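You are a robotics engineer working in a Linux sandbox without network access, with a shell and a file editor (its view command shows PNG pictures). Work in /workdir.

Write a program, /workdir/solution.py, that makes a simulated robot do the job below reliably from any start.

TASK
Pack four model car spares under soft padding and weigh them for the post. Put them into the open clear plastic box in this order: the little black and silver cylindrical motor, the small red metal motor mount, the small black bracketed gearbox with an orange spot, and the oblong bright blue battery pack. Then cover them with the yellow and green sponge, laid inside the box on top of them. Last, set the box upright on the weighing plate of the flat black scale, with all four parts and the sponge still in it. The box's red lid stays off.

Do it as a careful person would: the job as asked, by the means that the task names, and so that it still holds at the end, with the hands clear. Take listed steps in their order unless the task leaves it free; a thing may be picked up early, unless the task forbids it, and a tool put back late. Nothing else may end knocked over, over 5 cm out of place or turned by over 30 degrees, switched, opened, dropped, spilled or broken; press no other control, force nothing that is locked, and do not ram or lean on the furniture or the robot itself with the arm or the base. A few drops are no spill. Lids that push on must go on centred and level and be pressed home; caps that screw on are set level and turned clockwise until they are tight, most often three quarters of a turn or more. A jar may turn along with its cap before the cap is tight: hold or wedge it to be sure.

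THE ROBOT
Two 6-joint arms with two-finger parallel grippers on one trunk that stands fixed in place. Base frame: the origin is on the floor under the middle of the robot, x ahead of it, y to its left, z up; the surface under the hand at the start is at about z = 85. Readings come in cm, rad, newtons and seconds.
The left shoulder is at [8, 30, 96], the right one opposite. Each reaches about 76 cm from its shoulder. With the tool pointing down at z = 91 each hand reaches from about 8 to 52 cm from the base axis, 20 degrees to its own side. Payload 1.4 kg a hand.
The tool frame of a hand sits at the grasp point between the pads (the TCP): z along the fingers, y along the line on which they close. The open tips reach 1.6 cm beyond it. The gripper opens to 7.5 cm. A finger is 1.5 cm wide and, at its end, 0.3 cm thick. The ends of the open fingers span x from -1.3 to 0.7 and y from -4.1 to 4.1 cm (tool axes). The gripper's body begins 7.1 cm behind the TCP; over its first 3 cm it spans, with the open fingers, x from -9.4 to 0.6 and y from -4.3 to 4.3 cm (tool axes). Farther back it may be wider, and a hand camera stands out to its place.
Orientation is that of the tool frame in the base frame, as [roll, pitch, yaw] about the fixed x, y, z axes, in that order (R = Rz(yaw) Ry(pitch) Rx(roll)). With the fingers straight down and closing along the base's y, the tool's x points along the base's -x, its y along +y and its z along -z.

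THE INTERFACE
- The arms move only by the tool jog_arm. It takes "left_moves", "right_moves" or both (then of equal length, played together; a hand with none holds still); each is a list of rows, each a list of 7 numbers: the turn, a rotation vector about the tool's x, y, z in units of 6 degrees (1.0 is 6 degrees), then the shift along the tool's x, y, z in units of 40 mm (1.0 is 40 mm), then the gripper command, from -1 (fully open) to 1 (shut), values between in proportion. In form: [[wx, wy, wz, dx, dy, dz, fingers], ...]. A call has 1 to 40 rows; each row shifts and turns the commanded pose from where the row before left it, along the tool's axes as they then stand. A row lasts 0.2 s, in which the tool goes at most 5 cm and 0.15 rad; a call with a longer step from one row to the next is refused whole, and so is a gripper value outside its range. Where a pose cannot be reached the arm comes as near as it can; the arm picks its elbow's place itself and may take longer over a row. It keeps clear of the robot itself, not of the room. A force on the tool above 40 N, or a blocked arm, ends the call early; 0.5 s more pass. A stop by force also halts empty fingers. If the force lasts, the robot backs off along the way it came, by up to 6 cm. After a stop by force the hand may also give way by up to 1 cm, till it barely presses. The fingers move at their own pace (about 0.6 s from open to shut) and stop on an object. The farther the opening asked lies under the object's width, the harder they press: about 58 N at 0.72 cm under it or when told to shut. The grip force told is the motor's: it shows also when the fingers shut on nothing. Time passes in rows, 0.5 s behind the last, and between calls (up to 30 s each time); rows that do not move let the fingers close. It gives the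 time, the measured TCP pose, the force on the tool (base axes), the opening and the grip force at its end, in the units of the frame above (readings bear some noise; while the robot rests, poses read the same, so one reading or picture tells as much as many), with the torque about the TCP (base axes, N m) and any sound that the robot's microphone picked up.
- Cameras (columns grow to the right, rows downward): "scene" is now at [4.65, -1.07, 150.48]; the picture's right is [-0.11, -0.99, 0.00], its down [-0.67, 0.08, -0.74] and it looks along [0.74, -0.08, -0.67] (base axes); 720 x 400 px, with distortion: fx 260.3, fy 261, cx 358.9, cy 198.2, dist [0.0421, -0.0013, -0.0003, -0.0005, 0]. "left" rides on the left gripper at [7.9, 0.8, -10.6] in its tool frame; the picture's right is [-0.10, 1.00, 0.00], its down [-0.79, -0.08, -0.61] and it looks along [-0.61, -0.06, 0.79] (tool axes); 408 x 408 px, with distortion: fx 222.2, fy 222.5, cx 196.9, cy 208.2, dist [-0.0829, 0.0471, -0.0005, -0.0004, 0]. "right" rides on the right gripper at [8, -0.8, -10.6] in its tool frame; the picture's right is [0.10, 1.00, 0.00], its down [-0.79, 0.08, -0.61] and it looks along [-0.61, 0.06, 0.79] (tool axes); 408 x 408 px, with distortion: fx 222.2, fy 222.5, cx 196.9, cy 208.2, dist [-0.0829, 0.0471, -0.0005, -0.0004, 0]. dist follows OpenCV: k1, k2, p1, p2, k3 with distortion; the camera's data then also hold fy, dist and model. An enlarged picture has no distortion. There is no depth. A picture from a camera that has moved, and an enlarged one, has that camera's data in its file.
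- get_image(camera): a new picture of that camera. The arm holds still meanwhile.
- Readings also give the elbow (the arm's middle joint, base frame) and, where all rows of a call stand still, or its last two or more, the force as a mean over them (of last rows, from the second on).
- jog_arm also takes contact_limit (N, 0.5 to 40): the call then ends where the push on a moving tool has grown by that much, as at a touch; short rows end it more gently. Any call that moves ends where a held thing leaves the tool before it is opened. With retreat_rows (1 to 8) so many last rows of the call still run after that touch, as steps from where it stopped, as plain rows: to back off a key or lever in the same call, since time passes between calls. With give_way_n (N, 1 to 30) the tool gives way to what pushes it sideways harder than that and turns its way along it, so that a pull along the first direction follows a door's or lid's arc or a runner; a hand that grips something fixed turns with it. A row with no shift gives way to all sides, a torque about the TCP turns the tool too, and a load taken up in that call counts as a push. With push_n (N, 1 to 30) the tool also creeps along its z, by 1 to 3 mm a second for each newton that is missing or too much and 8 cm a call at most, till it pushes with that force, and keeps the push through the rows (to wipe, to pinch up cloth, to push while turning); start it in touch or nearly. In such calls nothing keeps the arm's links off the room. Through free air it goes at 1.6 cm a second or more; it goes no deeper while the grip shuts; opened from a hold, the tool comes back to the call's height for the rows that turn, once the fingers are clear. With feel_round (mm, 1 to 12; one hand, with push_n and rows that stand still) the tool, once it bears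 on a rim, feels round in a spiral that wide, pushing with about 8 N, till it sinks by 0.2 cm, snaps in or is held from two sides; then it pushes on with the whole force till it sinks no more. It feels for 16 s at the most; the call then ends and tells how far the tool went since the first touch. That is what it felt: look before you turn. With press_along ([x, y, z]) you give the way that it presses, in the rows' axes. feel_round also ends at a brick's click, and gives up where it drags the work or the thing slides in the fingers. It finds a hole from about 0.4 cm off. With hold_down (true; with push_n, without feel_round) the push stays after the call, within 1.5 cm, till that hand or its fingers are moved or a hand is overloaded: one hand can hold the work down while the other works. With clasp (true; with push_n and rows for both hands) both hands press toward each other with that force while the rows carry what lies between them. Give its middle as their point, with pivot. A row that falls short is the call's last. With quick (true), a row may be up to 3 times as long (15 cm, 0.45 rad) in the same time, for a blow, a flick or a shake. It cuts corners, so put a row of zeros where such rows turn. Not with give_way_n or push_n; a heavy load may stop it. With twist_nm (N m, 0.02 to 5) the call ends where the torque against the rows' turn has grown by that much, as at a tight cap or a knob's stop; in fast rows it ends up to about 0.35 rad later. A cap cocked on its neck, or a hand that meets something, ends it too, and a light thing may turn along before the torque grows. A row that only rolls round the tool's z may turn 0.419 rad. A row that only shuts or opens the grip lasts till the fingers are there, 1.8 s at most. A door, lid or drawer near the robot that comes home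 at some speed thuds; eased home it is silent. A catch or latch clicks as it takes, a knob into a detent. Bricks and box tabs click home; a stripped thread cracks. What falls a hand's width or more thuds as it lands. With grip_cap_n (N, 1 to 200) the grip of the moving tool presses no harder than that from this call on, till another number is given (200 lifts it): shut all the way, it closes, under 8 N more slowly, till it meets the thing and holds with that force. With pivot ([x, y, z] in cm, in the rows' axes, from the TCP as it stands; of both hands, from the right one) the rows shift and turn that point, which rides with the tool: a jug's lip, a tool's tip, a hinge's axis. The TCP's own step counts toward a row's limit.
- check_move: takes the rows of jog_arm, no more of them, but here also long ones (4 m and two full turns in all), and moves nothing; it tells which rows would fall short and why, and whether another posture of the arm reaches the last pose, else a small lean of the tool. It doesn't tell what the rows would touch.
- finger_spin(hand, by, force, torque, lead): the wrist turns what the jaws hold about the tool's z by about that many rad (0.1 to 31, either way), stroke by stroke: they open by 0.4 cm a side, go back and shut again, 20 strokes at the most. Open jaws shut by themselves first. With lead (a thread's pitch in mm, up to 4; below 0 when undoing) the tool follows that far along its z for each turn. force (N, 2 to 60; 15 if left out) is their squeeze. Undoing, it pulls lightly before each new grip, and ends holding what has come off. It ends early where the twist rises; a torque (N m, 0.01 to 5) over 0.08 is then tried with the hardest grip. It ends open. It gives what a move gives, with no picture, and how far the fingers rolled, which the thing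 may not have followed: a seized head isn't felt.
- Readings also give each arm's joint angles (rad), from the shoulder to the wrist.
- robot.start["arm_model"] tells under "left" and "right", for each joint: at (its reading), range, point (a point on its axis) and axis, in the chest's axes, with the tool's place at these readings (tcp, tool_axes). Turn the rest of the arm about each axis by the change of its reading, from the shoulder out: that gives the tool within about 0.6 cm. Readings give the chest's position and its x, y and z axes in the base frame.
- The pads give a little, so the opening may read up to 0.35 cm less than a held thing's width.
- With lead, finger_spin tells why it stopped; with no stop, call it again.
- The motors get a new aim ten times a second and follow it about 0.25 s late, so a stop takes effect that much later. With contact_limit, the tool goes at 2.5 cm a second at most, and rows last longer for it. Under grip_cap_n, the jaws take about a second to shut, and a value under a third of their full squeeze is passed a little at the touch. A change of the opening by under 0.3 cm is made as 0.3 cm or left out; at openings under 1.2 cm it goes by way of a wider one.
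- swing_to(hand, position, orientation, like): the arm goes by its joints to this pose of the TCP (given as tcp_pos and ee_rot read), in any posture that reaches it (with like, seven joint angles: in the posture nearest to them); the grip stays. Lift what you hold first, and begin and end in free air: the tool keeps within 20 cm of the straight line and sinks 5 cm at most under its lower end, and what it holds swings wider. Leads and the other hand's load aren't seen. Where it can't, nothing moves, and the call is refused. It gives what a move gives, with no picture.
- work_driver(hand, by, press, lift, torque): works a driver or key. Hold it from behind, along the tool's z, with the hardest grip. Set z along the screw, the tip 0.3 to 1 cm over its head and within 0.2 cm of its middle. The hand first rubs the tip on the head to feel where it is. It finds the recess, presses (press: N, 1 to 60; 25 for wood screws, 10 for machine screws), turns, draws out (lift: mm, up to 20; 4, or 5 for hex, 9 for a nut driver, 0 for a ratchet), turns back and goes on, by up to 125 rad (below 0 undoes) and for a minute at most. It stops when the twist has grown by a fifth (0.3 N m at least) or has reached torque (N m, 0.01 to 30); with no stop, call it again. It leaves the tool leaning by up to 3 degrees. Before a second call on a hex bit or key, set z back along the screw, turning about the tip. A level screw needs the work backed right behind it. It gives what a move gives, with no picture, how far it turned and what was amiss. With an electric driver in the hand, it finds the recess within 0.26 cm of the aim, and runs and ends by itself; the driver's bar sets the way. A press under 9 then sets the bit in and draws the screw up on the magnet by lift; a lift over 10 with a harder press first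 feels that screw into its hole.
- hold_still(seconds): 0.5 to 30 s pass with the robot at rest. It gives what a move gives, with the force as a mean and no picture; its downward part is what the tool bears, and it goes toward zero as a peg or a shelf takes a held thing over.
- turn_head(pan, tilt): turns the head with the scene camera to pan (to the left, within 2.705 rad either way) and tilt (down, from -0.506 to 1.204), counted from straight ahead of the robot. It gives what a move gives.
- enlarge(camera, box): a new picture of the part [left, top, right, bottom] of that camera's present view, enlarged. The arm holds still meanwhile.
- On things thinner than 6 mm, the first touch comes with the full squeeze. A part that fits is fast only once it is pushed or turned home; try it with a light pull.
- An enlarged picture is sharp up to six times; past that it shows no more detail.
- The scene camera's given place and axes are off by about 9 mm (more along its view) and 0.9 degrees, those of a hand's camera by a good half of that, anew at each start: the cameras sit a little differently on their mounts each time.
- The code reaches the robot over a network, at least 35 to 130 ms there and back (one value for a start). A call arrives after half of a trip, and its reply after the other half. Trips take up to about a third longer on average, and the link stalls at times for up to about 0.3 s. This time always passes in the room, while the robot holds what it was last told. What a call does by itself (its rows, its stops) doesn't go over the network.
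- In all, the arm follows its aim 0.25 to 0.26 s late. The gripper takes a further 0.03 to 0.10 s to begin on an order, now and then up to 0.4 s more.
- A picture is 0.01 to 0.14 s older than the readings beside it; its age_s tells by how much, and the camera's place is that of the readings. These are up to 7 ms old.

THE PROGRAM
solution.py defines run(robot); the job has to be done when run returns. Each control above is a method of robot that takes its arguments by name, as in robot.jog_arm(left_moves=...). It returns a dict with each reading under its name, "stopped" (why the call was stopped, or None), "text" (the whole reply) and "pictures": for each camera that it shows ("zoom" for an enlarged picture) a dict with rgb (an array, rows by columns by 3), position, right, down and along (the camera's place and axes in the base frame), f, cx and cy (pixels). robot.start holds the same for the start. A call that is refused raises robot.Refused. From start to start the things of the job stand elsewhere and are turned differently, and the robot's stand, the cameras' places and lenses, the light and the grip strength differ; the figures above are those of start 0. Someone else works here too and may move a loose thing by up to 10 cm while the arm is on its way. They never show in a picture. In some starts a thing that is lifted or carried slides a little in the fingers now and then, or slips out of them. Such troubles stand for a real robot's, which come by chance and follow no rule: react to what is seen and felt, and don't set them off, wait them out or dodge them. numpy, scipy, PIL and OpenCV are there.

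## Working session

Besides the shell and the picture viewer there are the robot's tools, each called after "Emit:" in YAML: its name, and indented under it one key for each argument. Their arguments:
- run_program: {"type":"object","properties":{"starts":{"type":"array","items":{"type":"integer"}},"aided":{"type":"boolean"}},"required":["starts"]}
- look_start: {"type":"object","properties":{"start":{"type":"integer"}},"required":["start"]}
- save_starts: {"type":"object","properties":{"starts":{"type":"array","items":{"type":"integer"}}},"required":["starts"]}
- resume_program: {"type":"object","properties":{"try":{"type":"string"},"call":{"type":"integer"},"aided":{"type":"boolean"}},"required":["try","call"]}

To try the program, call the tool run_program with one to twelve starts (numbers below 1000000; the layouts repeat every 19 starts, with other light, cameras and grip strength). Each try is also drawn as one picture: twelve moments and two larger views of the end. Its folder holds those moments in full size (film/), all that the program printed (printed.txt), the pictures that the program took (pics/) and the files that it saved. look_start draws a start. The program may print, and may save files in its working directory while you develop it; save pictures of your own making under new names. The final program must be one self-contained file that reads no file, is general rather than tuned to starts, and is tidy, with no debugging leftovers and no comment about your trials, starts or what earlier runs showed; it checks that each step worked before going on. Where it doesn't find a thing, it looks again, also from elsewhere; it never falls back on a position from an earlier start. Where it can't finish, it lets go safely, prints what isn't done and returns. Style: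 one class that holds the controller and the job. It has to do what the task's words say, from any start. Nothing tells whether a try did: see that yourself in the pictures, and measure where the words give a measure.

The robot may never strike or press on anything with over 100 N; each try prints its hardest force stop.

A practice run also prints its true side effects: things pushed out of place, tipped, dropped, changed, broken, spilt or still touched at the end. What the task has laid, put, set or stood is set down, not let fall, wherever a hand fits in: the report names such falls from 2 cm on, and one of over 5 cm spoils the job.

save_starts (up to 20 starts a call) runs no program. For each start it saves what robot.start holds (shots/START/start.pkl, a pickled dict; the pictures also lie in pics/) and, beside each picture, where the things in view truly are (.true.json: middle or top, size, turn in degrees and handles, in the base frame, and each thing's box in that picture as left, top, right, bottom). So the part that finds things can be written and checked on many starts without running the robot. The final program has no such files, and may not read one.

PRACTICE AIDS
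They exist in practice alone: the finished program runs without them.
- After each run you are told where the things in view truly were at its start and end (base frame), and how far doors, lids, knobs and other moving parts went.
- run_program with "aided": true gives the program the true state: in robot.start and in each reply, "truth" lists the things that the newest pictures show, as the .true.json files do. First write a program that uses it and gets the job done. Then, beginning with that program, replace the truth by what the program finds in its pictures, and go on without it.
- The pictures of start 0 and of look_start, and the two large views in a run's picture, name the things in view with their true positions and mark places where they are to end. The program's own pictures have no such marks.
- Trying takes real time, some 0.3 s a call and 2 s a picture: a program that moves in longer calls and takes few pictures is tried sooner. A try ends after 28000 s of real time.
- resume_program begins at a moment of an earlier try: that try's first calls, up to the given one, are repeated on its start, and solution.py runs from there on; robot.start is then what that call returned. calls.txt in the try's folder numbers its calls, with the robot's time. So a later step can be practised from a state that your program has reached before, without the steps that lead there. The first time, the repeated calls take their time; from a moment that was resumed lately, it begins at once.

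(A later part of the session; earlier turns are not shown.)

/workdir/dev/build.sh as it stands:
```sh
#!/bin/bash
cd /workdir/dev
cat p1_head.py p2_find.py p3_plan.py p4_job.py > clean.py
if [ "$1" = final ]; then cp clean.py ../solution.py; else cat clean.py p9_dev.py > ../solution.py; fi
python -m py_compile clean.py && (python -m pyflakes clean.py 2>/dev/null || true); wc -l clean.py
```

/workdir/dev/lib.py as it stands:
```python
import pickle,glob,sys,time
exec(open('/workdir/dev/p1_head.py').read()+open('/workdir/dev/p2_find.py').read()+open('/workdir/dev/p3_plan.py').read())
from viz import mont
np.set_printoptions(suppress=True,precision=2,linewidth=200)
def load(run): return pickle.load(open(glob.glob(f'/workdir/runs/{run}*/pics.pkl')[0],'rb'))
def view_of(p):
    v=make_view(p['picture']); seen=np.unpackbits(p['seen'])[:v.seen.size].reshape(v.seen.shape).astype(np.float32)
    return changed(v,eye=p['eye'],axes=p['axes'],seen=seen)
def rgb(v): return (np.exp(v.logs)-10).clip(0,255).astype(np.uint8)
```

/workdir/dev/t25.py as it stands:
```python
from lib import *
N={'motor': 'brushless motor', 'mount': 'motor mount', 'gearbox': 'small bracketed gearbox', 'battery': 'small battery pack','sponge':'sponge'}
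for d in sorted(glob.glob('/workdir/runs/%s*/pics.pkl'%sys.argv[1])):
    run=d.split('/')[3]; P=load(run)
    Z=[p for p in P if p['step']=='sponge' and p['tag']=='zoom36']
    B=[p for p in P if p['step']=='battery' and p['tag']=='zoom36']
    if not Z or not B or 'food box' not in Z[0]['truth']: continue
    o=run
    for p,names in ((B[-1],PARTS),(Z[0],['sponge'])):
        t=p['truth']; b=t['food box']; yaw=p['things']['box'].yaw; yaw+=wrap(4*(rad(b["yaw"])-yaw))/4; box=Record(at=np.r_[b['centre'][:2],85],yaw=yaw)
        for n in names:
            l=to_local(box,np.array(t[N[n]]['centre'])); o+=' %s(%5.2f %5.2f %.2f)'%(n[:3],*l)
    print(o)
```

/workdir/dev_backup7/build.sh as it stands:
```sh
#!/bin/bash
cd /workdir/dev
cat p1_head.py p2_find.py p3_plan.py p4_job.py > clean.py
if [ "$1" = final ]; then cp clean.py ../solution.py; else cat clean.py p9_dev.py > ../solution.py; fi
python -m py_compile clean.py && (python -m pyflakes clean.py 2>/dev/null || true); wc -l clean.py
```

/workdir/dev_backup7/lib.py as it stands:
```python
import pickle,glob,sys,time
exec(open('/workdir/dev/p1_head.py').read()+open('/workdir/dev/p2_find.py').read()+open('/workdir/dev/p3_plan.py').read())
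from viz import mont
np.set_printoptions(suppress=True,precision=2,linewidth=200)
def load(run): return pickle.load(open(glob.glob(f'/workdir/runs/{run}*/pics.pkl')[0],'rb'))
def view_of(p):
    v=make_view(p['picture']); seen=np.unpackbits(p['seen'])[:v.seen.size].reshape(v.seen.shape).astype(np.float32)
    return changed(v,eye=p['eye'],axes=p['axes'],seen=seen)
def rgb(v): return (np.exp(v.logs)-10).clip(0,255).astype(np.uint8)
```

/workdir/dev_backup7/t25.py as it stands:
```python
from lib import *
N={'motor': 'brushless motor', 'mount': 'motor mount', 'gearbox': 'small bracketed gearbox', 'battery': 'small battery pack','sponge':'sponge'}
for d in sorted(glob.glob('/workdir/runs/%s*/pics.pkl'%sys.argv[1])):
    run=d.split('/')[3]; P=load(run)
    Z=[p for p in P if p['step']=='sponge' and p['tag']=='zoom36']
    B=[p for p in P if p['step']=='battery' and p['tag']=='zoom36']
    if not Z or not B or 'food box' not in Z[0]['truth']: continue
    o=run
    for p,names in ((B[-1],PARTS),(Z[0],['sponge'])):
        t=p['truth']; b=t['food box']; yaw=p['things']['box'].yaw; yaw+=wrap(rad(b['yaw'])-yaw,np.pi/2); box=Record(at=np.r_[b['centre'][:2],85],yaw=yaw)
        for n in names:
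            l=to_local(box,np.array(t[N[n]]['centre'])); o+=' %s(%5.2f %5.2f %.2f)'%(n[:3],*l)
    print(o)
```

```bash
cd /workdir/dev; for r in 031; do awk '/DROP/{k=1} k' ../runs/$r*/dev.log | grep -E "DROP|survey|truth|PICK|refit|fingers 0|is_placed|descend" | sed -E 's/ +/ /g; s/truth.*(spo.*box[^)]*\)).*/truth \1/' | cut -c1-150 | head -24; done
```

```text
 570.4 DROP [48.72 3.79 95.37 | -77 51 8]
 575.1 fingers 0.0 {} -> w0.00 grip 44.6 pose [49.09 3.60 99.15 | -78 51 10] F [-0. 0. -2.] 
 581.3 survey box:(54.32,7.24,86.0 y-160 s0.56) scale:(67.82,4.24,85.0 y45 s0.98) 
 truth spo(54.70,7.10,89.50 y0) box(54.60,6.70,89.30 y21)
 581.3 is_placed -> False
 581.3 PICK box <cost 1.0 [46.96 4.99 91.12 | -75 50 7] left>
 591.6 refit box MOVED
 598.4 survey box:(54.32,7.24,86.0 y-160 s0.56) scale:(67.82,4.24,85.0 y45 s0.98) 
 truth spo(54.70,7.10,89.50 y0) box(54.60,6.70,89.30 y21)
 598.4 is_placed -> False
 598.4 PICK box <cost 1.0 [46.96 4.99 91.12 | -75 50 7] left>
 612.8 refit box MOVED
 619.6 descend -> True
 621.1 fingers 0.0 {'grip_cap_n': 200.0} -> w0.73 grip 58.0 pose [47.48 4.96 91.46 | -76 50 9] F [-2. 1. 2.] 
 632.7 descend -> False
 647.3 survey box:(67.49,1.10,86.8 y-163 s0.66) scale:(67.82,4.37,85.0 y45 s0.96) 
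 truth spo(67.80,1.30,90.10 y0) box(67.50,1.10,89.80 y17)
 647.3 is_placed -> False
 647.3 PICK box <cost 1.5 [60.01 -0.70 91.84 | -80 55 8] left>
 655.1 refit box OK
 664.0 descend -> True
 665.5 fingers 0.0 {'grip_cap_n': 200.0} -> w0.93 grip 58.7 pose [60.24 -0.63 91.77 | -80 54 8] F [-4. 2. -0.] 
 674.4 descend -> True
 688.0 survey box:(66.57,3.38,86.8 y-149 s0.53) scale:(67.82,4.24,85.0 y44 s0.96) 
```

```bash
cd /workdir/dev; ./build.sh
```

```text
1575 clean.py
```

Emit:
run_program:
  starts: [295,318,314,337,285,286,288,290,292,294,301,303]
  aided: true

```text
start 295: the program ran to its end; ended at 490 s after 242 calls; force stops 0; side effects: none; picture: runs/032_start295/film.png
truly, at the start (base frame, cm): brushless motor middle [39.8, 10.4, 85.8], turned 44.0 degrees; food box middle [51.7, -6.3, 88.0], turned -48.0 degrees; motor mount middle [59.8, 17.5, 85.5], turned 120.0 degrees; small bracketed gearbox middle [50.7, 7.8, 85.6], turned -45.0 degrees; small battery pack middle [51.6, 23.2, 85.5], turned 117.0 degrees; sponge middle [74.7, -18.0, 86.6]; scale pan top [66.6, 3.0, 86.8], turned 135.0 degrees; pickup body shell middle [69.6, 35.0, 88.8], turned -45.0 degrees; scale tare button middle [70.1, 14.2, 86.9], slid to -0.0 (shut 0.0, open 0.2); scale middle [67.9, 4.2, 85.9], turned 135.0 degrees
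truly, at the end (base frame, cm): brushless motor middle [64.9, 0.2, 88.0], turned 134.0 degrees; food box middle [67.2, 2.2, 89.8], turned 44.0 degrees; motor mount middle [66.1, 2.9, 87.7], turned 144.0 degrees; small battery pack middle [69.6, 5.0, 87.7], turned 138.0 degrees; sponge middle [67.5, 2.5, 90.1]
truly, parts that move: scale tare button slides from 0 (shut) to 2 (open) mm: -0 at the start, -0 to -0 on the way, -0 at the end; throttle stick turns from 0 (shut) to 25 (open) degrees: 0 at the start, 0 to 0 on the way, 0 at the end; radio power switch slides from 0 (shut) to 10 (open) mm: 0 at the start, 0 to 0 on the way, 0 at the end; steering stick turns from 0 (shut) to 25 (open) degrees: -0 at the start, -0 to -0 on the way, -0 at the end; front right wheel turns from 0 (shut) to 360 (open) degrees: -0 at the start, -0 to -0 on the way, -0 at the end

start 318: the program ran to its end; ended at 618 s after 281 calls; force stops 0; side effects: none; picture: runs/032_start318/film.png
truly, at the start (base frame, cm): brushless motor middle [43.3, 12.7, 85.8], turned 22.0 degrees; food box middle [54.7, -9.1, 88.0], turned -53.0 degrees; motor mount middle [53.9, 22.7, 85.5], turned -35.0 degrees; small bracketed gearbox middle [47.1, 8.3, 85.6], turned 28.0 degrees; small battery pack middle [47.7, 16.3, 85.5], turned -166.0 degrees; sponge middle [76.7, -24.9, 86.6]; scale pan top [66.6, 3.0, 86.8], turned 135.0 degrees; pickup body shell middle [69.6, 35.0, 88.8], turned -45.0 degrees; scale tare button middle [70.1, 14.2, 86.9], slid to -0.0 (shut 0.0, open 0.2); scale middle [67.9, 4.2, 85.9], turned 135.0 degrees
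truly, at the end (base frame, cm): brushless motor middle [67.3, 6.1, 88.0], turned -4.0 degrees; food box middle [66.6, 2.9, 89.8], turned -97.0 degrees; small bracketed gearbox middle [64.8, 3.1, 87.8], turned -69.0 degrees; small battery pack middle [66.4, -0.8, 87.7], turned 66.0 degrees; sponge middle [66.4, 1.9, 90.1]; scale pan top [66.6, 3.0, 86.8], turned 135.0 degrees
truly, parts that move: scale tare button slides from 0 (shut) to 2 (open) mm: -0 at the start, -0 to -0 on the way, -0 at the end; throttle stick turns from 0 (shut) to 25 (open) degrees: 0 at the start, 0 to 0 on the way, 0 at the end; radio power switch slides from 0 (shut) to 10 (open) mm: 0 at the start, 0 to 0 on the way, 0 at the end; steering stick turns from 0 (shut) to 25 (open) degrees: -0 at the start, -0 to -0 on the way, -0 at the end; front right wheel turns from 0 (shut) to 360 (open) degrees: -0 at the start, -0 to -0 on the way, -0 at the end; steering tie rod turns from 0 (shut) to 30 (open) degrees: -0 at the start, -0 to -0 on the way, -0 at the end; front left wheel turns from 0 (shut) to 360 (open) degrees: -0 at the start, -0 to -0 on the way, -0 at the end; battery box lid turns from 0 (shut) to 105 (open) degrees: -0 at the start, -0 to -0 on the way, -0 at the end

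start 314: the program ran to its end; ended at 502 s after 248 calls; force stops 0; side effects: none; picture: runs/032_start314/film.png
truly, at the start (base frame, cm): brushless motor middle [39.8, 10.4, 85.8], turned 44.0 degrees; food box middle [51.7, -6.3, 88.0], turned -48.0 degrees; motor mount middle [59.8, 17.5, 85.5], turned 120.0 degrees; small bracketed gearbox middle [50.7, 7.8, 85.6], turned -45.0 degrees; small battery pack middle [51.6, 23.2, 85.5], turned 117.0 degrees; sponge middle [74.7, -18.0, 86.6]; scale pan top [66.6, 3.0, 86.8], turned 135.0 degrees; pickup body shell middle [69.6, 35.0, 88.8], turned -45.0 degrees; scale tare button middle [70.1, 14.2, 86.9], slid to -0.0 (shut 0.0, open 0.2); scale middle [67.9, 4.2, 85.9], turned 135.0 degrees
truly, at the end (base frame, cm): brushless motor middle [64.0, 0.6, 88.0], turned 148.0 degrees; food box middle [66.5, 2.5, 89.8], turned 45.0 degrees; motor mount middle [66.3, 4.1, 87.7], turned 150.0 degrees; small battery pack middle [69.0, 4.8, 87.7], turned 137.0 degrees; sponge middle [67.1, 3.1, 90.1]; scale pan top [66.6, 3.0, 86.8], turned 135.0 degrees
truly, parts that move: scale tare button slides from 0 (shut) to 2 (open) mm: -0 at the start, -0 to -0 on the way, -0 at the end; throttle stick turns from 0 (shut) to 25 (open) degrees: 0 at the start, 0 to 0 on the way, 0 at the end; radio power switch slides from 0 (shut) to 10 (open) mm: 0 at the start, 0 to 0 on the way, 0 at the end; steering stick turns from 0 (shut) to 25 (open) degrees: -0 at the start, -0 to -0 on the way, -0 at the end; front right wheel turns from 0 (shut) to 360 (open) degrees: -0 at the start, -0 to -0 on the way, -0 at the end

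start 337: the program ran to its end; ended at 580 s after 275 calls; force stops 0; side effects: none; picture: runs/032_start337/film.png
truly, at the start (base frame, cm): brushless motor middle [43.3, 12.7, 85.8], turned 22.0 degrees; food box middle [54.7, -9.1, 88.0], turned -53.0 degrees; motor mount middle [53.9, 22.7, 85.5], turned -35.0 degrees; small bracketed gearbox middle [47.1, 8.3, 85.6], turned 28.0 degrees; small battery pack middle [47.7, 16.3, 85.5], turned -166.0 degrees; sponge middle [76.7, -24.9, 86.6]; scale pan top [66.6, 3.0, 86.8], turned 135.0 degrees; pickup body shell middle [69.6, 35.0, 88.8], turned -45.0 degrees; scale tare button middle [70.1, 14.2, 86.9], slid to -0.0 (shut 0.0, open 0.2); scale middle [67.9, 4.2, 85.9], turned 135.0 degrees
truly, at the end (base frame, cm): brushless motor middle [67.5, 5.9, 88.0], turned -3.0 degrees; food box middle [66.6, 2.7, 89.8], turned -99.0 degrees; small bracketed gearbox middle [64.9, 2.6, 87.8], turned -7.0 degrees; sponge middle [66.5, 1.8, 90.1]; scale pan top [66.6, 3.0, 86.8], turned 135.0 degrees
truly, parts that move: scale tare button slides from 0 (shut) to 2 (open) mm: -0 at the start, -0 to -0 on the way, -0 at the end; throttle stick turns from 0 (shut) to 25 (open) degrees: 0 at the start, 0 to 0 on the way, 0 at the end; radio power switch slides from 0 (shut) to 10 (open) mm: 0 at the start, 0 to 0 on the way, 0 at the end; front right wheel turns from 0 (shut) to 360 (open) degrees: -0 at the start, -0 to -0 on the way, -0 at the end; steering tie rod turns from 0 (shut) to 30 (open) degrees: -0 at the start, -0 to -0 on the way, -0 at the end; left steering knuckle turns from 0 (shut) to 28 (open) degrees: 0 at the start, 0 to 0 on the way, 0 at the end; steering stick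 turns from 0 (shut) to 25 (open) degrees: -0 at the start, -0 to -0 on the way, -0 at the end; front left wheel turns from 0 (shut) to 360 (open) degrees: -0 at the start, -0 to -0 on the way, -0 at the end

start 285: the program ran to its end; ended at 365 s after 206 calls; force stops 0; side effects: none; picture: runs/032_start285/film.png
truly, at the start (base frame, cm): brushless motor middle [39.8, 16.2, 85.8], turned 22.0 degrees; food box middle [45.0, 0.0, 88.0], turned -90.0 degrees; motor mount middle [50.1, 17.5, 85.5], turned -106.0 degrees; small bracketed gearbox middle [66.3, 19.0, 85.6], turned -36.0 degrees; small battery pack middle [61.4, 25.8, 85.5], turned -133.0 degrees; sponge middle [49.2, -14.7, 86.6]; scale pan top [59.2, 0.0, 86.8], turned 90.0 degrees; scale middle [61.0, 0.0, 85.9], turned 90.0 degrees; scale tare button middle [69.6, 5.5, 86.9], slid to -0.0 (shut 0.0, open 0.2); front right wheel middle [73.1, -53.0, 96.6], turned to -0.0 degrees (shut 0.0, open 360.0)
truly, at the end (base frame, cm): food box middle [58.9, -0.5, 89.8], turned -91.0 degrees; small bracketed gearbox middle [58.1, -0.4, 87.8], turned 19.0 degrees; sponge middle [59.2, -0.5, 90.1]; scale pan top [59.2, 0.0, 86.8], turned 90.0 degrees
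truly, parts that move: scale tare button slides from 0 (shut) to 2 (open) mm: -0 at the start, -0 to -0 on the way, -0 at the end; front right wheel turns from 0 (shut) to 360 (open) degrees: -0 at the start, -0 to -0 on the way, -0 at the end; throttle stick turns from 0 (shut) to 25 (open) degrees: 0 at the start, 0 to 0 on the way, 0 at the end; radio power switch slides from 0 (shut) to 10 (open) mm: 0 at the start, 0 to 0 on the way, 0 at the end; steering stick turns from 0 (shut) to 25 (open) degrees: -0 at the start, -0 to -0 on the way, -0 at the end; battery strap turns from 0 (shut) to 180 (open) degrees: 180 at the start, 180 to 180 on the way, 180 at the end; front left wheel turns from 0 (shut) to 360 (open) degrees: -0 at the start, -0 to -0 on the way, -0 at the end; steering tie rod turns from 0 (shut) to 30 (open) degrees: -0 at the start, -0 to -0 on the way, -0 at the end

start 286: the program ran to its end; ended at 377 s after 213 calls; force stops 0; side effects: none; picture: runs/032_start286/film.png
truly, at the start (base frame, cm): brushless motor middle [49.7, 31.8, 85.8], turned 88.0 degrees; food box middle [51.8, 6.4, 88.0], turned -89.0 degrees; motor mount middle [68.2, 17.6, 85.5], turned 68.0 degrees; small bracketed gearbox middle [62.7, 18.4, 85.6], turned -153.0 degrees; small battery pack middle [58.1, 31.3, 85.5], turned -63.0 degrees; sponge middle [59.7, -24.6, 86.6]; scale pan top [69.2, 5.0, 86.8], turned 90.0 degrees
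truly, at the end (base frame, cm): brushless motor middle [69.4, 8.5, 88.0], turned 87.0 degrees; food box middle [68.7, 5.0, 89.8], turned -94.0 degrees; small bracketed gearbox middle [67.9, 5.0, 87.8], turned -90.0 degrees; small battery pack middle [68.5, 1.6, 87.7], turned -16.0 degrees; sponge middle [68.7, 4.6, 90.1]; scale pan top [69.2, 5.0, 86.8], turned 90.0 degrees
truly, parts that move: scale tare button slides from 0 (shut) to 2 (open) mm: -0 at the start, -0 to -0 on the way, -0 at the end; radio power switch slides from 0 (shut) to 10 (open) mm: 0 at the start, 0 to 0 on the way, 0 at the end; front right wheel turns from 0 (shut) to 360 (open) degrees: -0 at the start, -0 to -0 on the way, -0 at the end; front left wheel turns from 0 (shut) to 360 (open) degrees: -0 at the start, -0 to -0 on the way, -0 at the end; battery strap turns from 0 (shut) to 180 (open) degrees: 180 at the start, 180 to 180 on the way, 180 at the end; steering tie rod turns from 0 (shut) to 30 (open) degrees: -0 at the start, -0 to -0 on the way, -0 at the end; left steering knuckle turns from 0 (shut) to 28 (open) degrees: 0 at the start, 0 to 0 on the way, 0 at the end; steering stick turns from 0 (shut) to 25 (open) degrees: -0 at the start, -0 to -0 on the way, -0 at the end

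start 288: the program ran to its end; ended at 379 s after 210 calls; force stops 0; side effects: none; picture: runs/032_start288/film.png
truly, at the start (base frame, cm): brushless motor middle [43.4, 23.5, 85.8], turned 148.0 degrees; food box middle [45.0, -5.0, 88.0], turned -90.0 degrees; motor mount middle [39.1, 6.9, 85.5], turned -172.0 degrees; small bracketed gearbox middle [60.9, 10.2, 85.6], turned -84.0 degrees; small battery pack middle [48.4, 21.4, 85.5], turned 104.0 degrees; sponge middle [50.9, -34.9, 86.6]; scale pan top [59.2, -5.0, 86.8], turned 90.0 degrees; scale middle [61.0, -5.0, 85.9], turned 90.0 degrees; scale tare button middle [69.6, 0.5, 86.9], slid to -0.0 (shut 0.0, open 0.2); front right wheel middle [73.1, -58.0, 96.6], turned to -0.0 degrees (shut 0.0, open 360.0); light kit lead middle [74.3, -58.5, 85.9], turned -90.0 degrees
truly, at the end (base frame, cm): brushless motor middle [59.9, -1.3, 88.0], turned 99.0 degrees; food box middle [59.4, -4.6, 89.8], turned -89.0 degrees; motor mount middle [61.3, -4.3, 87.7], turned -89.0 degrees; small bracketed gearbox middle [59.0, -4.9, 87.8], turned -90.0 degrees; small battery pack middle [59.9, -8.5, 87.7], turned 177.0 degrees; sponge middle [59.3, -5.1, 90.1]; scale pan top [59.2, -5.0, 86.8], turned 90.0 degrees
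truly, parts that move: scale tare button slides from 0 (shut) to 2 (open) mm: -0 at the start, -0 to -0 on the way, -0 at the end; front right wheel turns from 0 (shut) to 360 (open) degrees: -0 at the start, -0 to -0 on the way, -0 at the end; throttle stick turns from 0 (shut) to 25 (open) degrees: 0 at the start, 0 to 0 on the way, 0 at the end; radio power switch slides from 0 (shut) to 10 (open) mm: 0 at the start, 0 to 0 on the way, 0 at the end; front left wheel turns from 0 (shut) to 360 (open) degrees: -0 at the start, -0 to -0 on the way, -0 at the end; battery strap turns from 0 (shut) to 180 (open) degrees: 180 at the start, 180 to 180 on the way, 180 at the end; steering tie rod turns from 0 (shut) to 30 (open) degrees: -0 at the start, -0 to -0 on the way, -0 at the end; left steering knuckle turns from 0 (shut) to 28 (open) degrees: 0 at the start, 0 to 0 on the way, 0 at the end

start 290: the program ran to its end; ended at 361 s after 199 calls; force stops 0; side effects: none; picture: runs/032_start290/film.png
truly, at the start (base frame, cm): brushless motor middle [40.2, 18.0, 85.8], turned 135.0 degrees; food box middle [45.0, -5.0, 88.0], turned -90.0 degrees; motor mount middle [49.1, 12.8, 85.5], turned -2.0 degrees; small bracketed gearbox middle [64.9, 19.0, 85.6], turned -3.0 degrees; small battery pack middle [46.2, 8.0, 85.5], turned -156.0 degrees; sponge middle [52.8, -29.3, 86.6]; scale pan top [59.2, -5.0, 86.8], turned 90.0 degrees; scale middle [61.0, -5.0, 85.9], turned 90.0 degrees; scale tare button middle [69.6, 0.5, 86.9], slid to -0.0 (shut 0.0, open 0.2); front right wheel middle [73.1, -58.0, 96.6], turned to -0.0 degrees (shut 0.0, open 360.0)
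truly, at the end (base frame, cm): brushless motor middle [59.9, -1.3, 88.0], turned 90.0 degrees; food box middle [59.5, -4.5, 89.8], turned -90.0 degrees; motor mount middle [61.8, -4.5, 87.7], turned 91.0 degrees; small bracketed gearbox middle [59.0, -4.3, 87.8], turned 6.0 degrees; small battery pack middle [59.6, -8.2, 87.7], turned 178.0 degrees; sponge middle [59.6, -5.0, 90.1]; scale pan top [59.2, -5.0, 86.8], turned 90.0 degrees
truly, parts that move: scale tare button slides from 0 (shut) to 2 (open) mm: -0 at the start, -0 to -0 on the way, -0 at the end; front right wheel turns from 0 (shut) to 360 (open) degrees: -0 at the start, -0 to -0 on the way, -0 at the end; throttle stick turns from 0 (shut) to 25 (open) degrees: 0 at the start, 0 to 0 on the way, 0 at the end; front left wheel turns from 0 (shut) to 360 (open) degrees: -0 at the start, -0 to -0 on the way, -0 at the end; battery strap turns from 0 (shut) to 180 (open) degrees: 180 at the start, 180 to 180 on the way, 180 at the end; steering tie rod turns from 0 (shut) to 30 (open) degrees: -0 at the start, -0 to -0 on the way, -0 at the end; radio power switch slides from 0 (shut) to 10 (open) mm: 0 at the start, 0 to 0 on the way, 0 at the end; steering stick turns from 0 (shut) to 25 (open) degrees: -0 at the start, -0 to -0 on the way, -0 at the end

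start 292: the program ran to its end; ended at 397 s after 210 calls; force stops 0; side effects: none; picture: runs/032_start292/film.png
truly, at the start (base frame, cm): brushless motor middle [39.0, 5.5, 85.8], turned 114.0 degrees; food box middle [42.2, -9.9, 88.0], turned -96.0 degrees; motor mount middle [52.6, 3.0, 85.5], turned 70.0 degrees; small bracketed gearbox middle [62.9, 2.8, 85.6], turned 93.0 degrees; small battery pack middle [43.7, 2.3, 85.5], turned -69.0 degrees; sponge middle [45.3, -25.7, 86.6]; scale pan top [59.2, -10.0, 86.8], turned 90.0 degrees; scale middle [61.0, -10.0, 85.9], turned 90.0 degrees
truly, at the end (base frame, cm): brushless motor middle [59.8, -5.8, 88.0], turned 100.0 degrees; food box middle [59.4, -9.5, 89.8], turned -89.0 degrees; motor mount middle [61.4, -9.3, 87.7], turned 89.0 degrees; small bracketed gearbox middle [58.9, -9.5, 87.8], turned 92.0 degrees; small battery pack middle [60.5, -13.6, 87.7], turned -5.0 degrees; sponge middle [59.5, -10.1, 90.1]; scale pan top [59.2, -10.0, 86.8], turned 90.0 degrees
truly, parts that move: scale tare button slides from 0 (shut) to 2 (open) mm: -0 at the start, -0 to -0 on the way, -0 at the end; throttle stick turns from 0 (shut) to 25 (open) degrees: 0 at the start, 0 to 0 on the way, 0 at the end; radio power switch slides from 0 (shut) to 10 (open) mm: 0 at the start, 0 to 0 on the way, 0 at the end; front right wheel turns from 0 (shut) to 360 (open) degrees: -0 at the start, -0 to -0 on the way, -0 at the end; steering stick turns from 0 (shut) to 25 (open) degrees: -0 at the start, -0 to -0 on the way, -0 at the end; battery strap turns from 0 (shut) to 180 (open) degrees: 180 at the start, 180 to 180 on the way, 180 at the end

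start 294: the program ran to its end; ended at 356 s after 202 calls; force stops 0; side effects: none; picture: runs/032_start294/film.png
truly, at the start (base frame, cm): brushless motor middle [57.4, 11.1, 85.8], turned 32.0 degrees; food box middle [45.0, -10.0, 88.0], turned -90.0 degrees; motor mount middle [42.1, 2.0, 85.5], turned 152.0 degrees; small bracketed gearbox middle [60.0, 17.2, 85.6], turned -13.0 degrees; small battery pack middle [42.7, 12.8, 85.5], turned 138.0 degrees; sponge middle [58.0, -32.8, 86.6]; scale pan top [59.2, -10.0, 86.8], turned 90.0 degrees; scale middle [61.0, -10.0, 85.9], turned 90.0 degrees; scale tare button middle [69.6, -4.5, 86.9], slid to -0.0 (shut 0.0, open 0.2)
truly, at the end (base frame, cm): brushless motor middle [59.5, -6.8, 88.0], turned 78.0 degrees; food box middle [59.1, -9.7, 89.8], turned -90.0 degrees; motor mount middle [61.0, -9.9, 87.7], turned 180.0 degrees; small bracketed gearbox middle [58.0, -10.2, 87.8], turned 4.0 degrees; small battery pack middle [59.5, -14.1, 87.7], turned 164.0 degrees; sponge middle [59.1, -10.8, 90.1]; scale pan top [59.2, -10.0, 86.8], turned 90.0 degrees
truly, parts that move: scale tare button slides from 0 (shut) to 2 (open) mm: -0 at the start, -0 to -0 on the way, -0 at the end; front right wheel turns from 0 (shut) to 360 (open) degrees: -0 at the start, -0 to -0 on the way, -0 at the end; battery strap turns from 0 (shut) to 180 (open) degrees: 180 at the start, 180 to 180 on the way, 180 at the end; front left wheel turns from 0 (shut) to 360 (open) degrees: -0 at the start, -0 to -0 on the way, -0 at the end; throttle stick turns from 0 (shut) to 25 (open) degrees: 0 at the start, 0 to 0 on the way, 0 at the end; radio power switch slides from 0 (shut) to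 10 (open) mm: 0 at the start, 0 to 0 on the way, 0 at the end; steering stick turns from 0 (shut) to 25 (open) degrees: -0 at the start, -0 to -0 on the way, -0 at the end

start 301: the program ran to its end; ended at 375 s after 198 calls; force stops 0; side effects: none; picture: runs/032_start301/film.png
truly, at the start (base frame, cm): brushless motor middle [48.8, 12.0, 85.8], turned -67.0 degrees; food box middle [42.5, -10.7, 88.0], turned -81.0 degrees; motor mount middle [53.5, 1.1, 85.5], turned -20.0 degrees; small bracketed gearbox middle [55.3, 9.0, 85.6], turned 105.0 degrees; small battery pack middle [40.0, 10.4, 85.5], turned -92.0 degrees; sponge middle [57.9, -34.0, 86.6]; scale pan top [59.2, -10.0, 86.8], turned 90.0 degrees; scale middle [61.0, -10.0, 85.9], turned 90.0 degrees; scale tare button middle [69.6, -4.5, 86.9], slid to -0.0 (shut 0.0, open 0.2)
truly, at the end (base frame, cm): brushless motor middle [59.7, -6.9, 88.0], turned -100.0 degrees; food box middle [59.3, -9.8, 89.8], turned -90.0 degrees; motor mount middle [61.4, -9.4, 87.7], turned -80.0 degrees; small bracketed gearbox middle [58.6, -10.2, 87.8], turned 86.0 degrees; small battery pack middle [59.6, -14.1, 87.7], turned -17.0 degrees; sponge middle [59.2, -10.8, 90.1]; scale pan top [59.2, -10.0, 86.8], turned 90.0 degrees
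truly, parts that move: scale tare button slides from 0 (shut) to 2 (open) mm: -0 at the start, -0 to -0 on the way, -0 at the end; front right wheel turns from 0 (shut) to 360 (open) degrees: -0 at the start, -0 to -0 on the way, -0 at the end; front left wheel turns from 0 (shut) to 360 (open) degrees: -0 at the start, -0 to -0 on the way, -0 at the end; battery strap turns from 0 (shut) to 180 (open) degrees: 180 at the start, 180 to 180 on the way, 180 at the end; radio power switch slides from 0 (shut) to 10 (open) mm: 0 at the start, 0 to 0 on the way, 0 at the end; throttle stick turns from 0 (shut) to 25 (open) degrees: 0 at the start, 0 to 0 on the way, 0 at the end; steering stick turns from 0 (shut) to 25 (open) degrees: -0 at the start, -0 to -0 on the way, -0 at the end

start 303: the program ran to its end; ended at 352 s after 196 calls; force stops 0; side effects: none; picture: runs/032_start303/film.png
truly, at the start (base frame, cm): brushless motor middle [44.9, 7.2, 85.8], turned -99.0 degrees; food box middle [45.0, -5.0, 88.0], turned -90.0 degrees; motor mount middle [39.9, 13.1, 85.5], turned -113.0 degrees; small bracketed gearbox middle [55.6, 19.1, 85.6], turned -6.0 degrees; small battery pack middle [64.0, 18.4, 85.5], turned -2.0 degrees; sponge middle [60.9, -21.1, 86.6]; scale pan top [59.2, -5.0, 86.8], turned 90.0 degrees; scale middle [61.0, -5.0, 85.9], turned 90.0 degrees; scale tare button middle [69.6, 0.5, 86.9], slid to -0.0 (shut 0.0, open 0.2); front right wheel middle [73.1, -58.0, 96.6], turned to -0.0 degrees (shut 0.0, open 360.0); light kit lead middle [74.3, -58.5, 85.9], turned -90.0 degrees
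truly, at the end (base frame, cm): brushless motor middle [59.8, -1.1, 88.0], turned -92.0 degrees; food box middle [59.4, -4.3, 89.8], turned -90.0 degrees; motor mount middle [61.2, -4.4, 87.7], turned -89.0 degrees; small bracketed gearbox middle [58.2, -4.3, 87.8], turned 5.0 degrees; small battery pack middle [59.7, -7.9, 87.7], turned -3.0 degrees; sponge middle [59.5, -5.2, 90.1]; scale pan top [59.2, -5.0, 86.8], turned 90.0 degrees
truly, parts that move: scale tare button slides from 0 (shut) to 2 (open) mm: -0 at the start, -0 to -0 on the way, -0 at the end; front right wheel turns from 0 (shut) to 360 (open) degrees: -0 at the start, -0 to -0 on the way, -0 at the end; throttle stick turns from 0 (shut) to 25 (open) degrees: 0 at the start, 0 to 0 on the way, 0 at the end; radio power switch slides from 0 (shut) to 10 (open) mm: 0 at the start, 0 to 0 on the way, 0 at the end; front left wheel turns from 0 (shut) to 360 (open) degrees: -0 at the start, -0 to -0 on the way, -0 at the end; battery strap turns from 0 (shut) to 180 (open) degrees: 180 at the start, 180 to 180 on the way, 180 at the end; steering tie rod turns from 0 (shut) to 30 (open) degrees: -0 at the start, -0 to -0 on the way, -0 at the end; left steering knuckle turns from 0 (shut) to 28 (open) degrees: 0 at the start, 0 to 0 on the way, 0 at the end
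```

```bash
cd /workdir/dev; python3 sumry.py 032; python3 t25.py 032
```

```text
032_start285 363.9 gea:fp0@200 bat:fp0@260 w4.42 spo:reg0@284 spo:reg0@284 (0.01,0.50 y-2 s0.93) (-0.01,0.40 y-6 s0.93) 
032_start286 375.3 gea:fp0@204 bat:fp0@266 w4.34 (0.41,0.28 y-4 s0.94) (0.39,0.22 y-4 s0.95) 
032_start288 377.9 w4.71 (0.59,0.31 y0 s0.93) (0.71,0.59 y4 s0.88) 
032_start290 359.6 w4.91 (0.59,0.51 y2 s0.89) (0.71,0.59 y4 s0.88) 
032_start292 395.7 w4.85 (0.86,0.40 y2 s0.92) (0.82,0.57 y2 s0.89) 
032_start294 354.2 mou:reg0@105 gea:fp0@203 bat:fp0@259 w4.39 (1.30,0.30 y0 s0.94) (1.30,0.29 y0 s0.93) 
032_start295 488.8 gea:fetch@160 spo:drag@348 w4.60 (0.47,-0.27 y2 s0.93) box:descF@473 (0.43,-0.13 y8 s0.95) 
032_start301 372.9 mou:reg0@103 w4.42 spo:reg0@296 spo:reg0@296 (1.12,0.04 y-2 s0.94) (1.20,0.30 y0 s0.94) 
032_start303 350.6 gea:fp0@189 bat:fp0@244 w4.59 (1.00,0.51 y0 s0.91) (1.11,0.68 y4 s0.88) 
032_start314 500.9 gea:fetch@166 gea:reg0@206 gea:reg0@206 spo:drag@352 w4.45 (0.97,-0.26 y4 s0.95) box:descF@486 (0.92,-0.20 y4 s0.93) 
032_start318 616.2 mot:fetch@48 gea:moved@271 gea:reg0@286 gea:moved@286 spo:drag@371 spo:moved@383 spo:drag@391 spo:moved@400 spo:fetch@434 spo:reg0@472 spo:reg0@472 spo:reg0@474 spo:reg0@474 w0.66 w4.42 (1.20,0.12 y-2 s0.98) box:descF@601 (0.89,0.12 y-4 s0.96) 
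032_start337 579.5 mot:fetch@48 spo:drag@355 spo:fetch@390 spo:reg0@428 spo:reg0@428 spo:reg0@431 spo:reg0@431 w0.66 w4.80 (1.20,0.05 y-2 s0.95) box:descF@564 (0.87,0.25 y-4 s0.94) 
032_start285 mot(-3.30  0.00 1.20) mou( 0.00  1.60 0.90) gea(-0.10 -0.90 1.00) bat( 3.50  0.40 0.90) spo( 0.01  0.30 3.30)
032_start286 mot(-3.49  0.36 1.20) mou(-0.16  2.30 0.90) gea(-0.11 -0.60 1.00) bat( 3.51  0.34 0.90) spo( 0.41  0.19 3.30)
032_start288 mot(-3.20  0.50 1.20) mou(-0.20  2.00 0.90) gea( 0.40 -0.40 1.00) bat( 3.90  0.50 0.90) spo( 0.60 -0.10 3.30)
032_start290 mot(-3.20  0.50 1.20) mou( 0.00  2.40 0.90) gea(-0.20 -0.50 1.00) bat( 3.70  0.10 0.90) spo( 0.50 -0.00 3.30)
032_start292 mot(-3.58  0.47 1.20) mou(-0.16  2.10 0.90) gea( 0.05 -0.40 1.00) bat( 4.18  1.22 0.90) spo( 0.61 -0.03 3.30)
032_start294 mot(-2.90  0.40 1.20) mou( 0.10  1.90 0.90) gea( 0.40 -1.10 1.00) bat( 4.30  0.30 0.90) spo( 1.10 -0.00 3.30)
032_start295 mot(-3.05  0.11 1.20) mou(-0.37  1.25 0.90) gea( 0.06 -1.50 1.00) bat( 3.59  0.33 0.90) spo( 0.42 -0.04 3.30)
032_start301 mot(-2.96  0.47 1.20) mou(-0.36  2.18 0.90) gea( 0.40 -0.67 1.00) bat( 4.21  0.35 0.90) spo( 0.90 -0.04 3.30)
032_start303 mot(-3.20  0.40 1.20) mou( 0.00  1.80 0.90) gea(-0.10 -1.20 1.00) bat( 3.60  0.20 0.90) spo( 0.90  0.10 3.30)
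032_start314 mot(-2.95  0.31 1.20) mou( 1.05  1.24 0.90) gea(-0.18 -1.69 1.00) bat( 3.53 -0.23 0.90) spo( 0.98 -0.12 3.30)
032_start318 mot(-3.10  0.25 1.20) mou( 0.33  1.26 0.90) gea( 0.08 -1.70 1.00) bat( 3.83  0.29 0.90) spo( 1.10  0.04 3.30)
032_start337 mot(-2.89  0.22 1.20) mou( 0.78  1.38 0.90) gea( 0.69 -1.66 1.00) bat( 3.61  0.02 0.90) spo( 1.11 -0.14 3.30)
```

```bash
cd /workdir/dev && ./build.sh final && wc -l /workdir/solution.py && awk 'length>120' /workdir/solution.py | wc -l && grep -n -i -E "truth|debug|open\(|pickle|imwrite|\.save|start [0-9]|trial|earlier run" /workdir/solution.py; python3 -m pyflakes /workdir/solution.py 2>&1 | head; sed -n 1,140p /workdir/solution.py
```

```text
1575 clean.py
1575 /workdir/solution.py
0
python3.13: No module named pyflakes
"""Pack four model car spares under a sponge in a clear box and set the box on the scale.

The head camera maps the table and finds the things on it. The arms' readings are some degrees off,
so each hand finds its true pose by matching the table's grain in its own camera against that map.
Lengths are in cm and angles in rad. A tool pose is [x, y, z, heading, tilt, lean]: the heading
points away from the hand's camera, the tilt turns the fingers from straight down toward the heading,
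and the lean turns them along the line on which they close.
"""
from contextlib import suppress
from functools import partial
from itertools import product
from types import SimpleNamespace as Record

import cv2
import numpy as np
from scipy.ndimage import map_coordinates
from scipy.optimize import least_squares, linear_sum_assignment
from scipy.spatial.transform import Rotation

TABLE, TABLE_THICKNESS = 85.0, 3.2
SIDES = {"left": 1, "right": -1}
UP = np.array([0, 0, 1.0])
rad = np.radians


# ---------------------------------------------------------------------------------------- shapes

def outline(half_x, half_y, corner):
    """Points round a rectangle with rounded corners."""
    arcs = np.concatenate([np.linspace(k, k + 1, 5) for k in range(4)]) * np.pi / 2
    signs = np.repeat([[1, 1], [-1, 1], [-1, -1], [1, -1]], 5, axis=0)
    return signs * [half_x - corner, half_y - corner] + corner * np.c_[np.cos(arcs), np.sin(arcs)]


def prism(half_x, half_y, height, corner=0.1, at=(0, 0)):
    """An upright block with rounded corners."""
    ring = outline(half_x, half_y, corner) + at
    return np.vstack([np.insert(ring, 2, z, axis=1) for z in (0, height)])


def roller(radius, start, end, height):
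    """A cylinder that lies along y with its axis at this height."""
    ring = outline(radius, radius, radius) + [0, height]
    return np.vstack([np.insert(ring, 1, y, axis=1) for y in (start, end)])


# Each thing is a union of convex pieces that stand on z = 0. Its grips are the directions in which
# the fingers may close on it, as (degrees from its x axis, width, cost).
SHAPES = {
    "motor": Record(
        size=(1.6, 3.2, 1.5), grips=[(0, 1.6, 0.0), (90, 2.1, 1.5)],
        pieces=[roller(0.71, -1.05, 0.85, 0.75), prism(0.8, 0.1, 1.5, at=(0, 0.95)),
                roller(0.1, 1.0, 1.9, 0.75)]),
    "mount": Record(
        size=(1.4, 1.9, 1.0), grips=[(0, 1.4, 0.0), (90, 1.9, 0.5)],
        pieces=[prism(0.7, 0.68, 0.8, at=(0, -0.27)), prism(0.23, 0.48, 1.0, at=(0.47, 0.47))]),
    "gearbox": Record(
        size=(2.3, 2.4, 1.2), grips=[(0, 2.3, 0.0), (90, 2.4, 0.3)],
        pieces=[prism(0.72, 0.72, 1.1, 0.72, at=(-0.3, 0.2)), prism(0.45, 0.45, 1.1, 0.45, at=(0.7, 0.05)),
                prism(0.27, 1.2, 0.8, at=(-0.85, 0))]),
    "battery": Record(
        size=(3.8, 2.3, 1.0), grips=[(90, 2.3, 0.0), (0, 3.8, 0.5)], pieces=[prism(1.9, 1.13, 0.95, 0.2)]),
    "sponge": Record(size=(9.0, 6.0, 3.2), grips=[(90, 6.0, 0.0)], pieces=[prism(4.5, 3.0, 3.2, 0.6)]),
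    "scale": Record(size=(22.0, 17.0, 1.8), pieces=[np.vstack([
        np.insert(outline(9.7, 7.2, 1.5), 2, 0, axis=1), np.insert(outline(11.0, 8.5, 2.0), 2, 1.8, axis=1)])]),
    "box": Record(size=(16.2, 9.0, 6.1), pieces=[np.vstack([
        np.insert(outline(7.15, 3.65, 2.0), 2, 0, axis=1), np.insert(outline(8.1, 4.5, 2.6), 2, 6.1, axis=1)])]),
}
PARTS = ("motor", "mount", "gearbox", "battery")
RIM_WIDTH, RIM_CORNER, WALL_THICKNESS, WALL_SLOPE, BOX_FLOOR = 0.5, 2.6, 0.7, 0.08, 0.4
SPONGE_TOP, PERCHED_TOP = 5.0, 8.0  # over the foot of the box, as it lies on the parts or on the rim
PLATE_OFFSET, DISPLAY_OFFSET = -1.8, 8.6  # along the scale's x axis

# A finger, at these z of the tool: its thickness and the x of its back edge.
FINGER_Z = (-6.5, -5.0, -4.0, -3.0, -2.0, -1.0, 0.0, 1.0, 1.3, 1.6)
FINGER_THICKNESS = (2.3, 2.3, 1.95, 1.52, 1.11, 0.72, 0.53, 0.355, 0.29, 0.2)
FINGER_BACK = (-9.4, -8.5, -5.7, -4.2, -3.34, -2.74, -2.09, -1.34, -0.98, -0.4)
FINGER_FRONT, FULL_OPENING = 0.5, 7.5


def changed(record, **fields):
    """A copy of a record with these fields set."""
    return Record(**{**vars(record), **fields})


def turn(vector):
    """The matrix of a rotation vector."""
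    return Rotation.from_rotvec(vector).as_matrix()


def to_world(thing, points):
    """Points in a thing's own frame (origin in the middle of its foot) in the base frame."""
    return np.asarray(points, float) @ turn([0, 0, thing.yaw]).T + thing.at


def to_local(thing, points):
    """Points of the base frame in a thing's own frame."""
    return (points - thing.at) @ turn([0, 0, thing.yaw])


def placed(box, inner):
    """A pose given in the box's frame, in the base frame."""
    return Record(at=to_world(box, inner.at), yaw=box.yaw + inner.yaw)


def inside_box(box, thing):
    """A pose given in the base frame, in the box's frame."""
    return changed(thing, at=to_local(box, thing.at), yaw=thing.yaw - box.yaw)


def wrap(angle):
    return (angle + np.pi) % (2 * np.pi) - np.pi


def finger_edges(opening, z):
    """Four edges of each finger at these z: outer front, inner back, inner front and outer back."""
    thick, back = np.interp(z, FINGER_Z, FINGER_THICKNESS), np.interp(z, FINGER_Z, FINGER_BACK)
    front, inner = np.full(len(z), FINGER_FRONT), np.full(len(z), opening / 2)
    edges = [(front, inner + thick), (back, inner), (front, inner), (back, inner + thick)]
    return np.array([[np.c_[x, side * y, z] for x, y in edges] for side in (-1, 1)])


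# --------------------------------------------------------------------------------------- cameras

def make_view(picture):
    """A picture's camera, the logarithms of its colours, and a mask of the pixels that count."""
    axes = Rotation.from_matrix(np.c_[picture["right"], picture["down"], picture["along"]]).as_matrix()
    logs = np.log(cv2.GaussianBlur(picture["rgb"].astype(np.float32), (0, 0), 0.5) + 10)
    return Record(logs=logs, seen=np.ones(logs.shape[:2], np.float32), eye=np.array(picture["position"], float),
                  axes=axes, focal=np.array([picture["f"], picture.get("fy", picture["f"])]),
                  centre=np.array([picture["cx"], picture["cy"]]), dist=picture.get("dist", np.zeros(5)))


def nudged(view, nudge, pivot):
    """The view with its camera turned about the pivot by nudge[:3] and shifted by nudge[3:]."""
    spin = turn(nudge[:3])
    return changed(view, eye=pivot + nudge[3:] + spin @ (view.eye - pivot), axes=spin @ view.axes)


def project(view, points):
```

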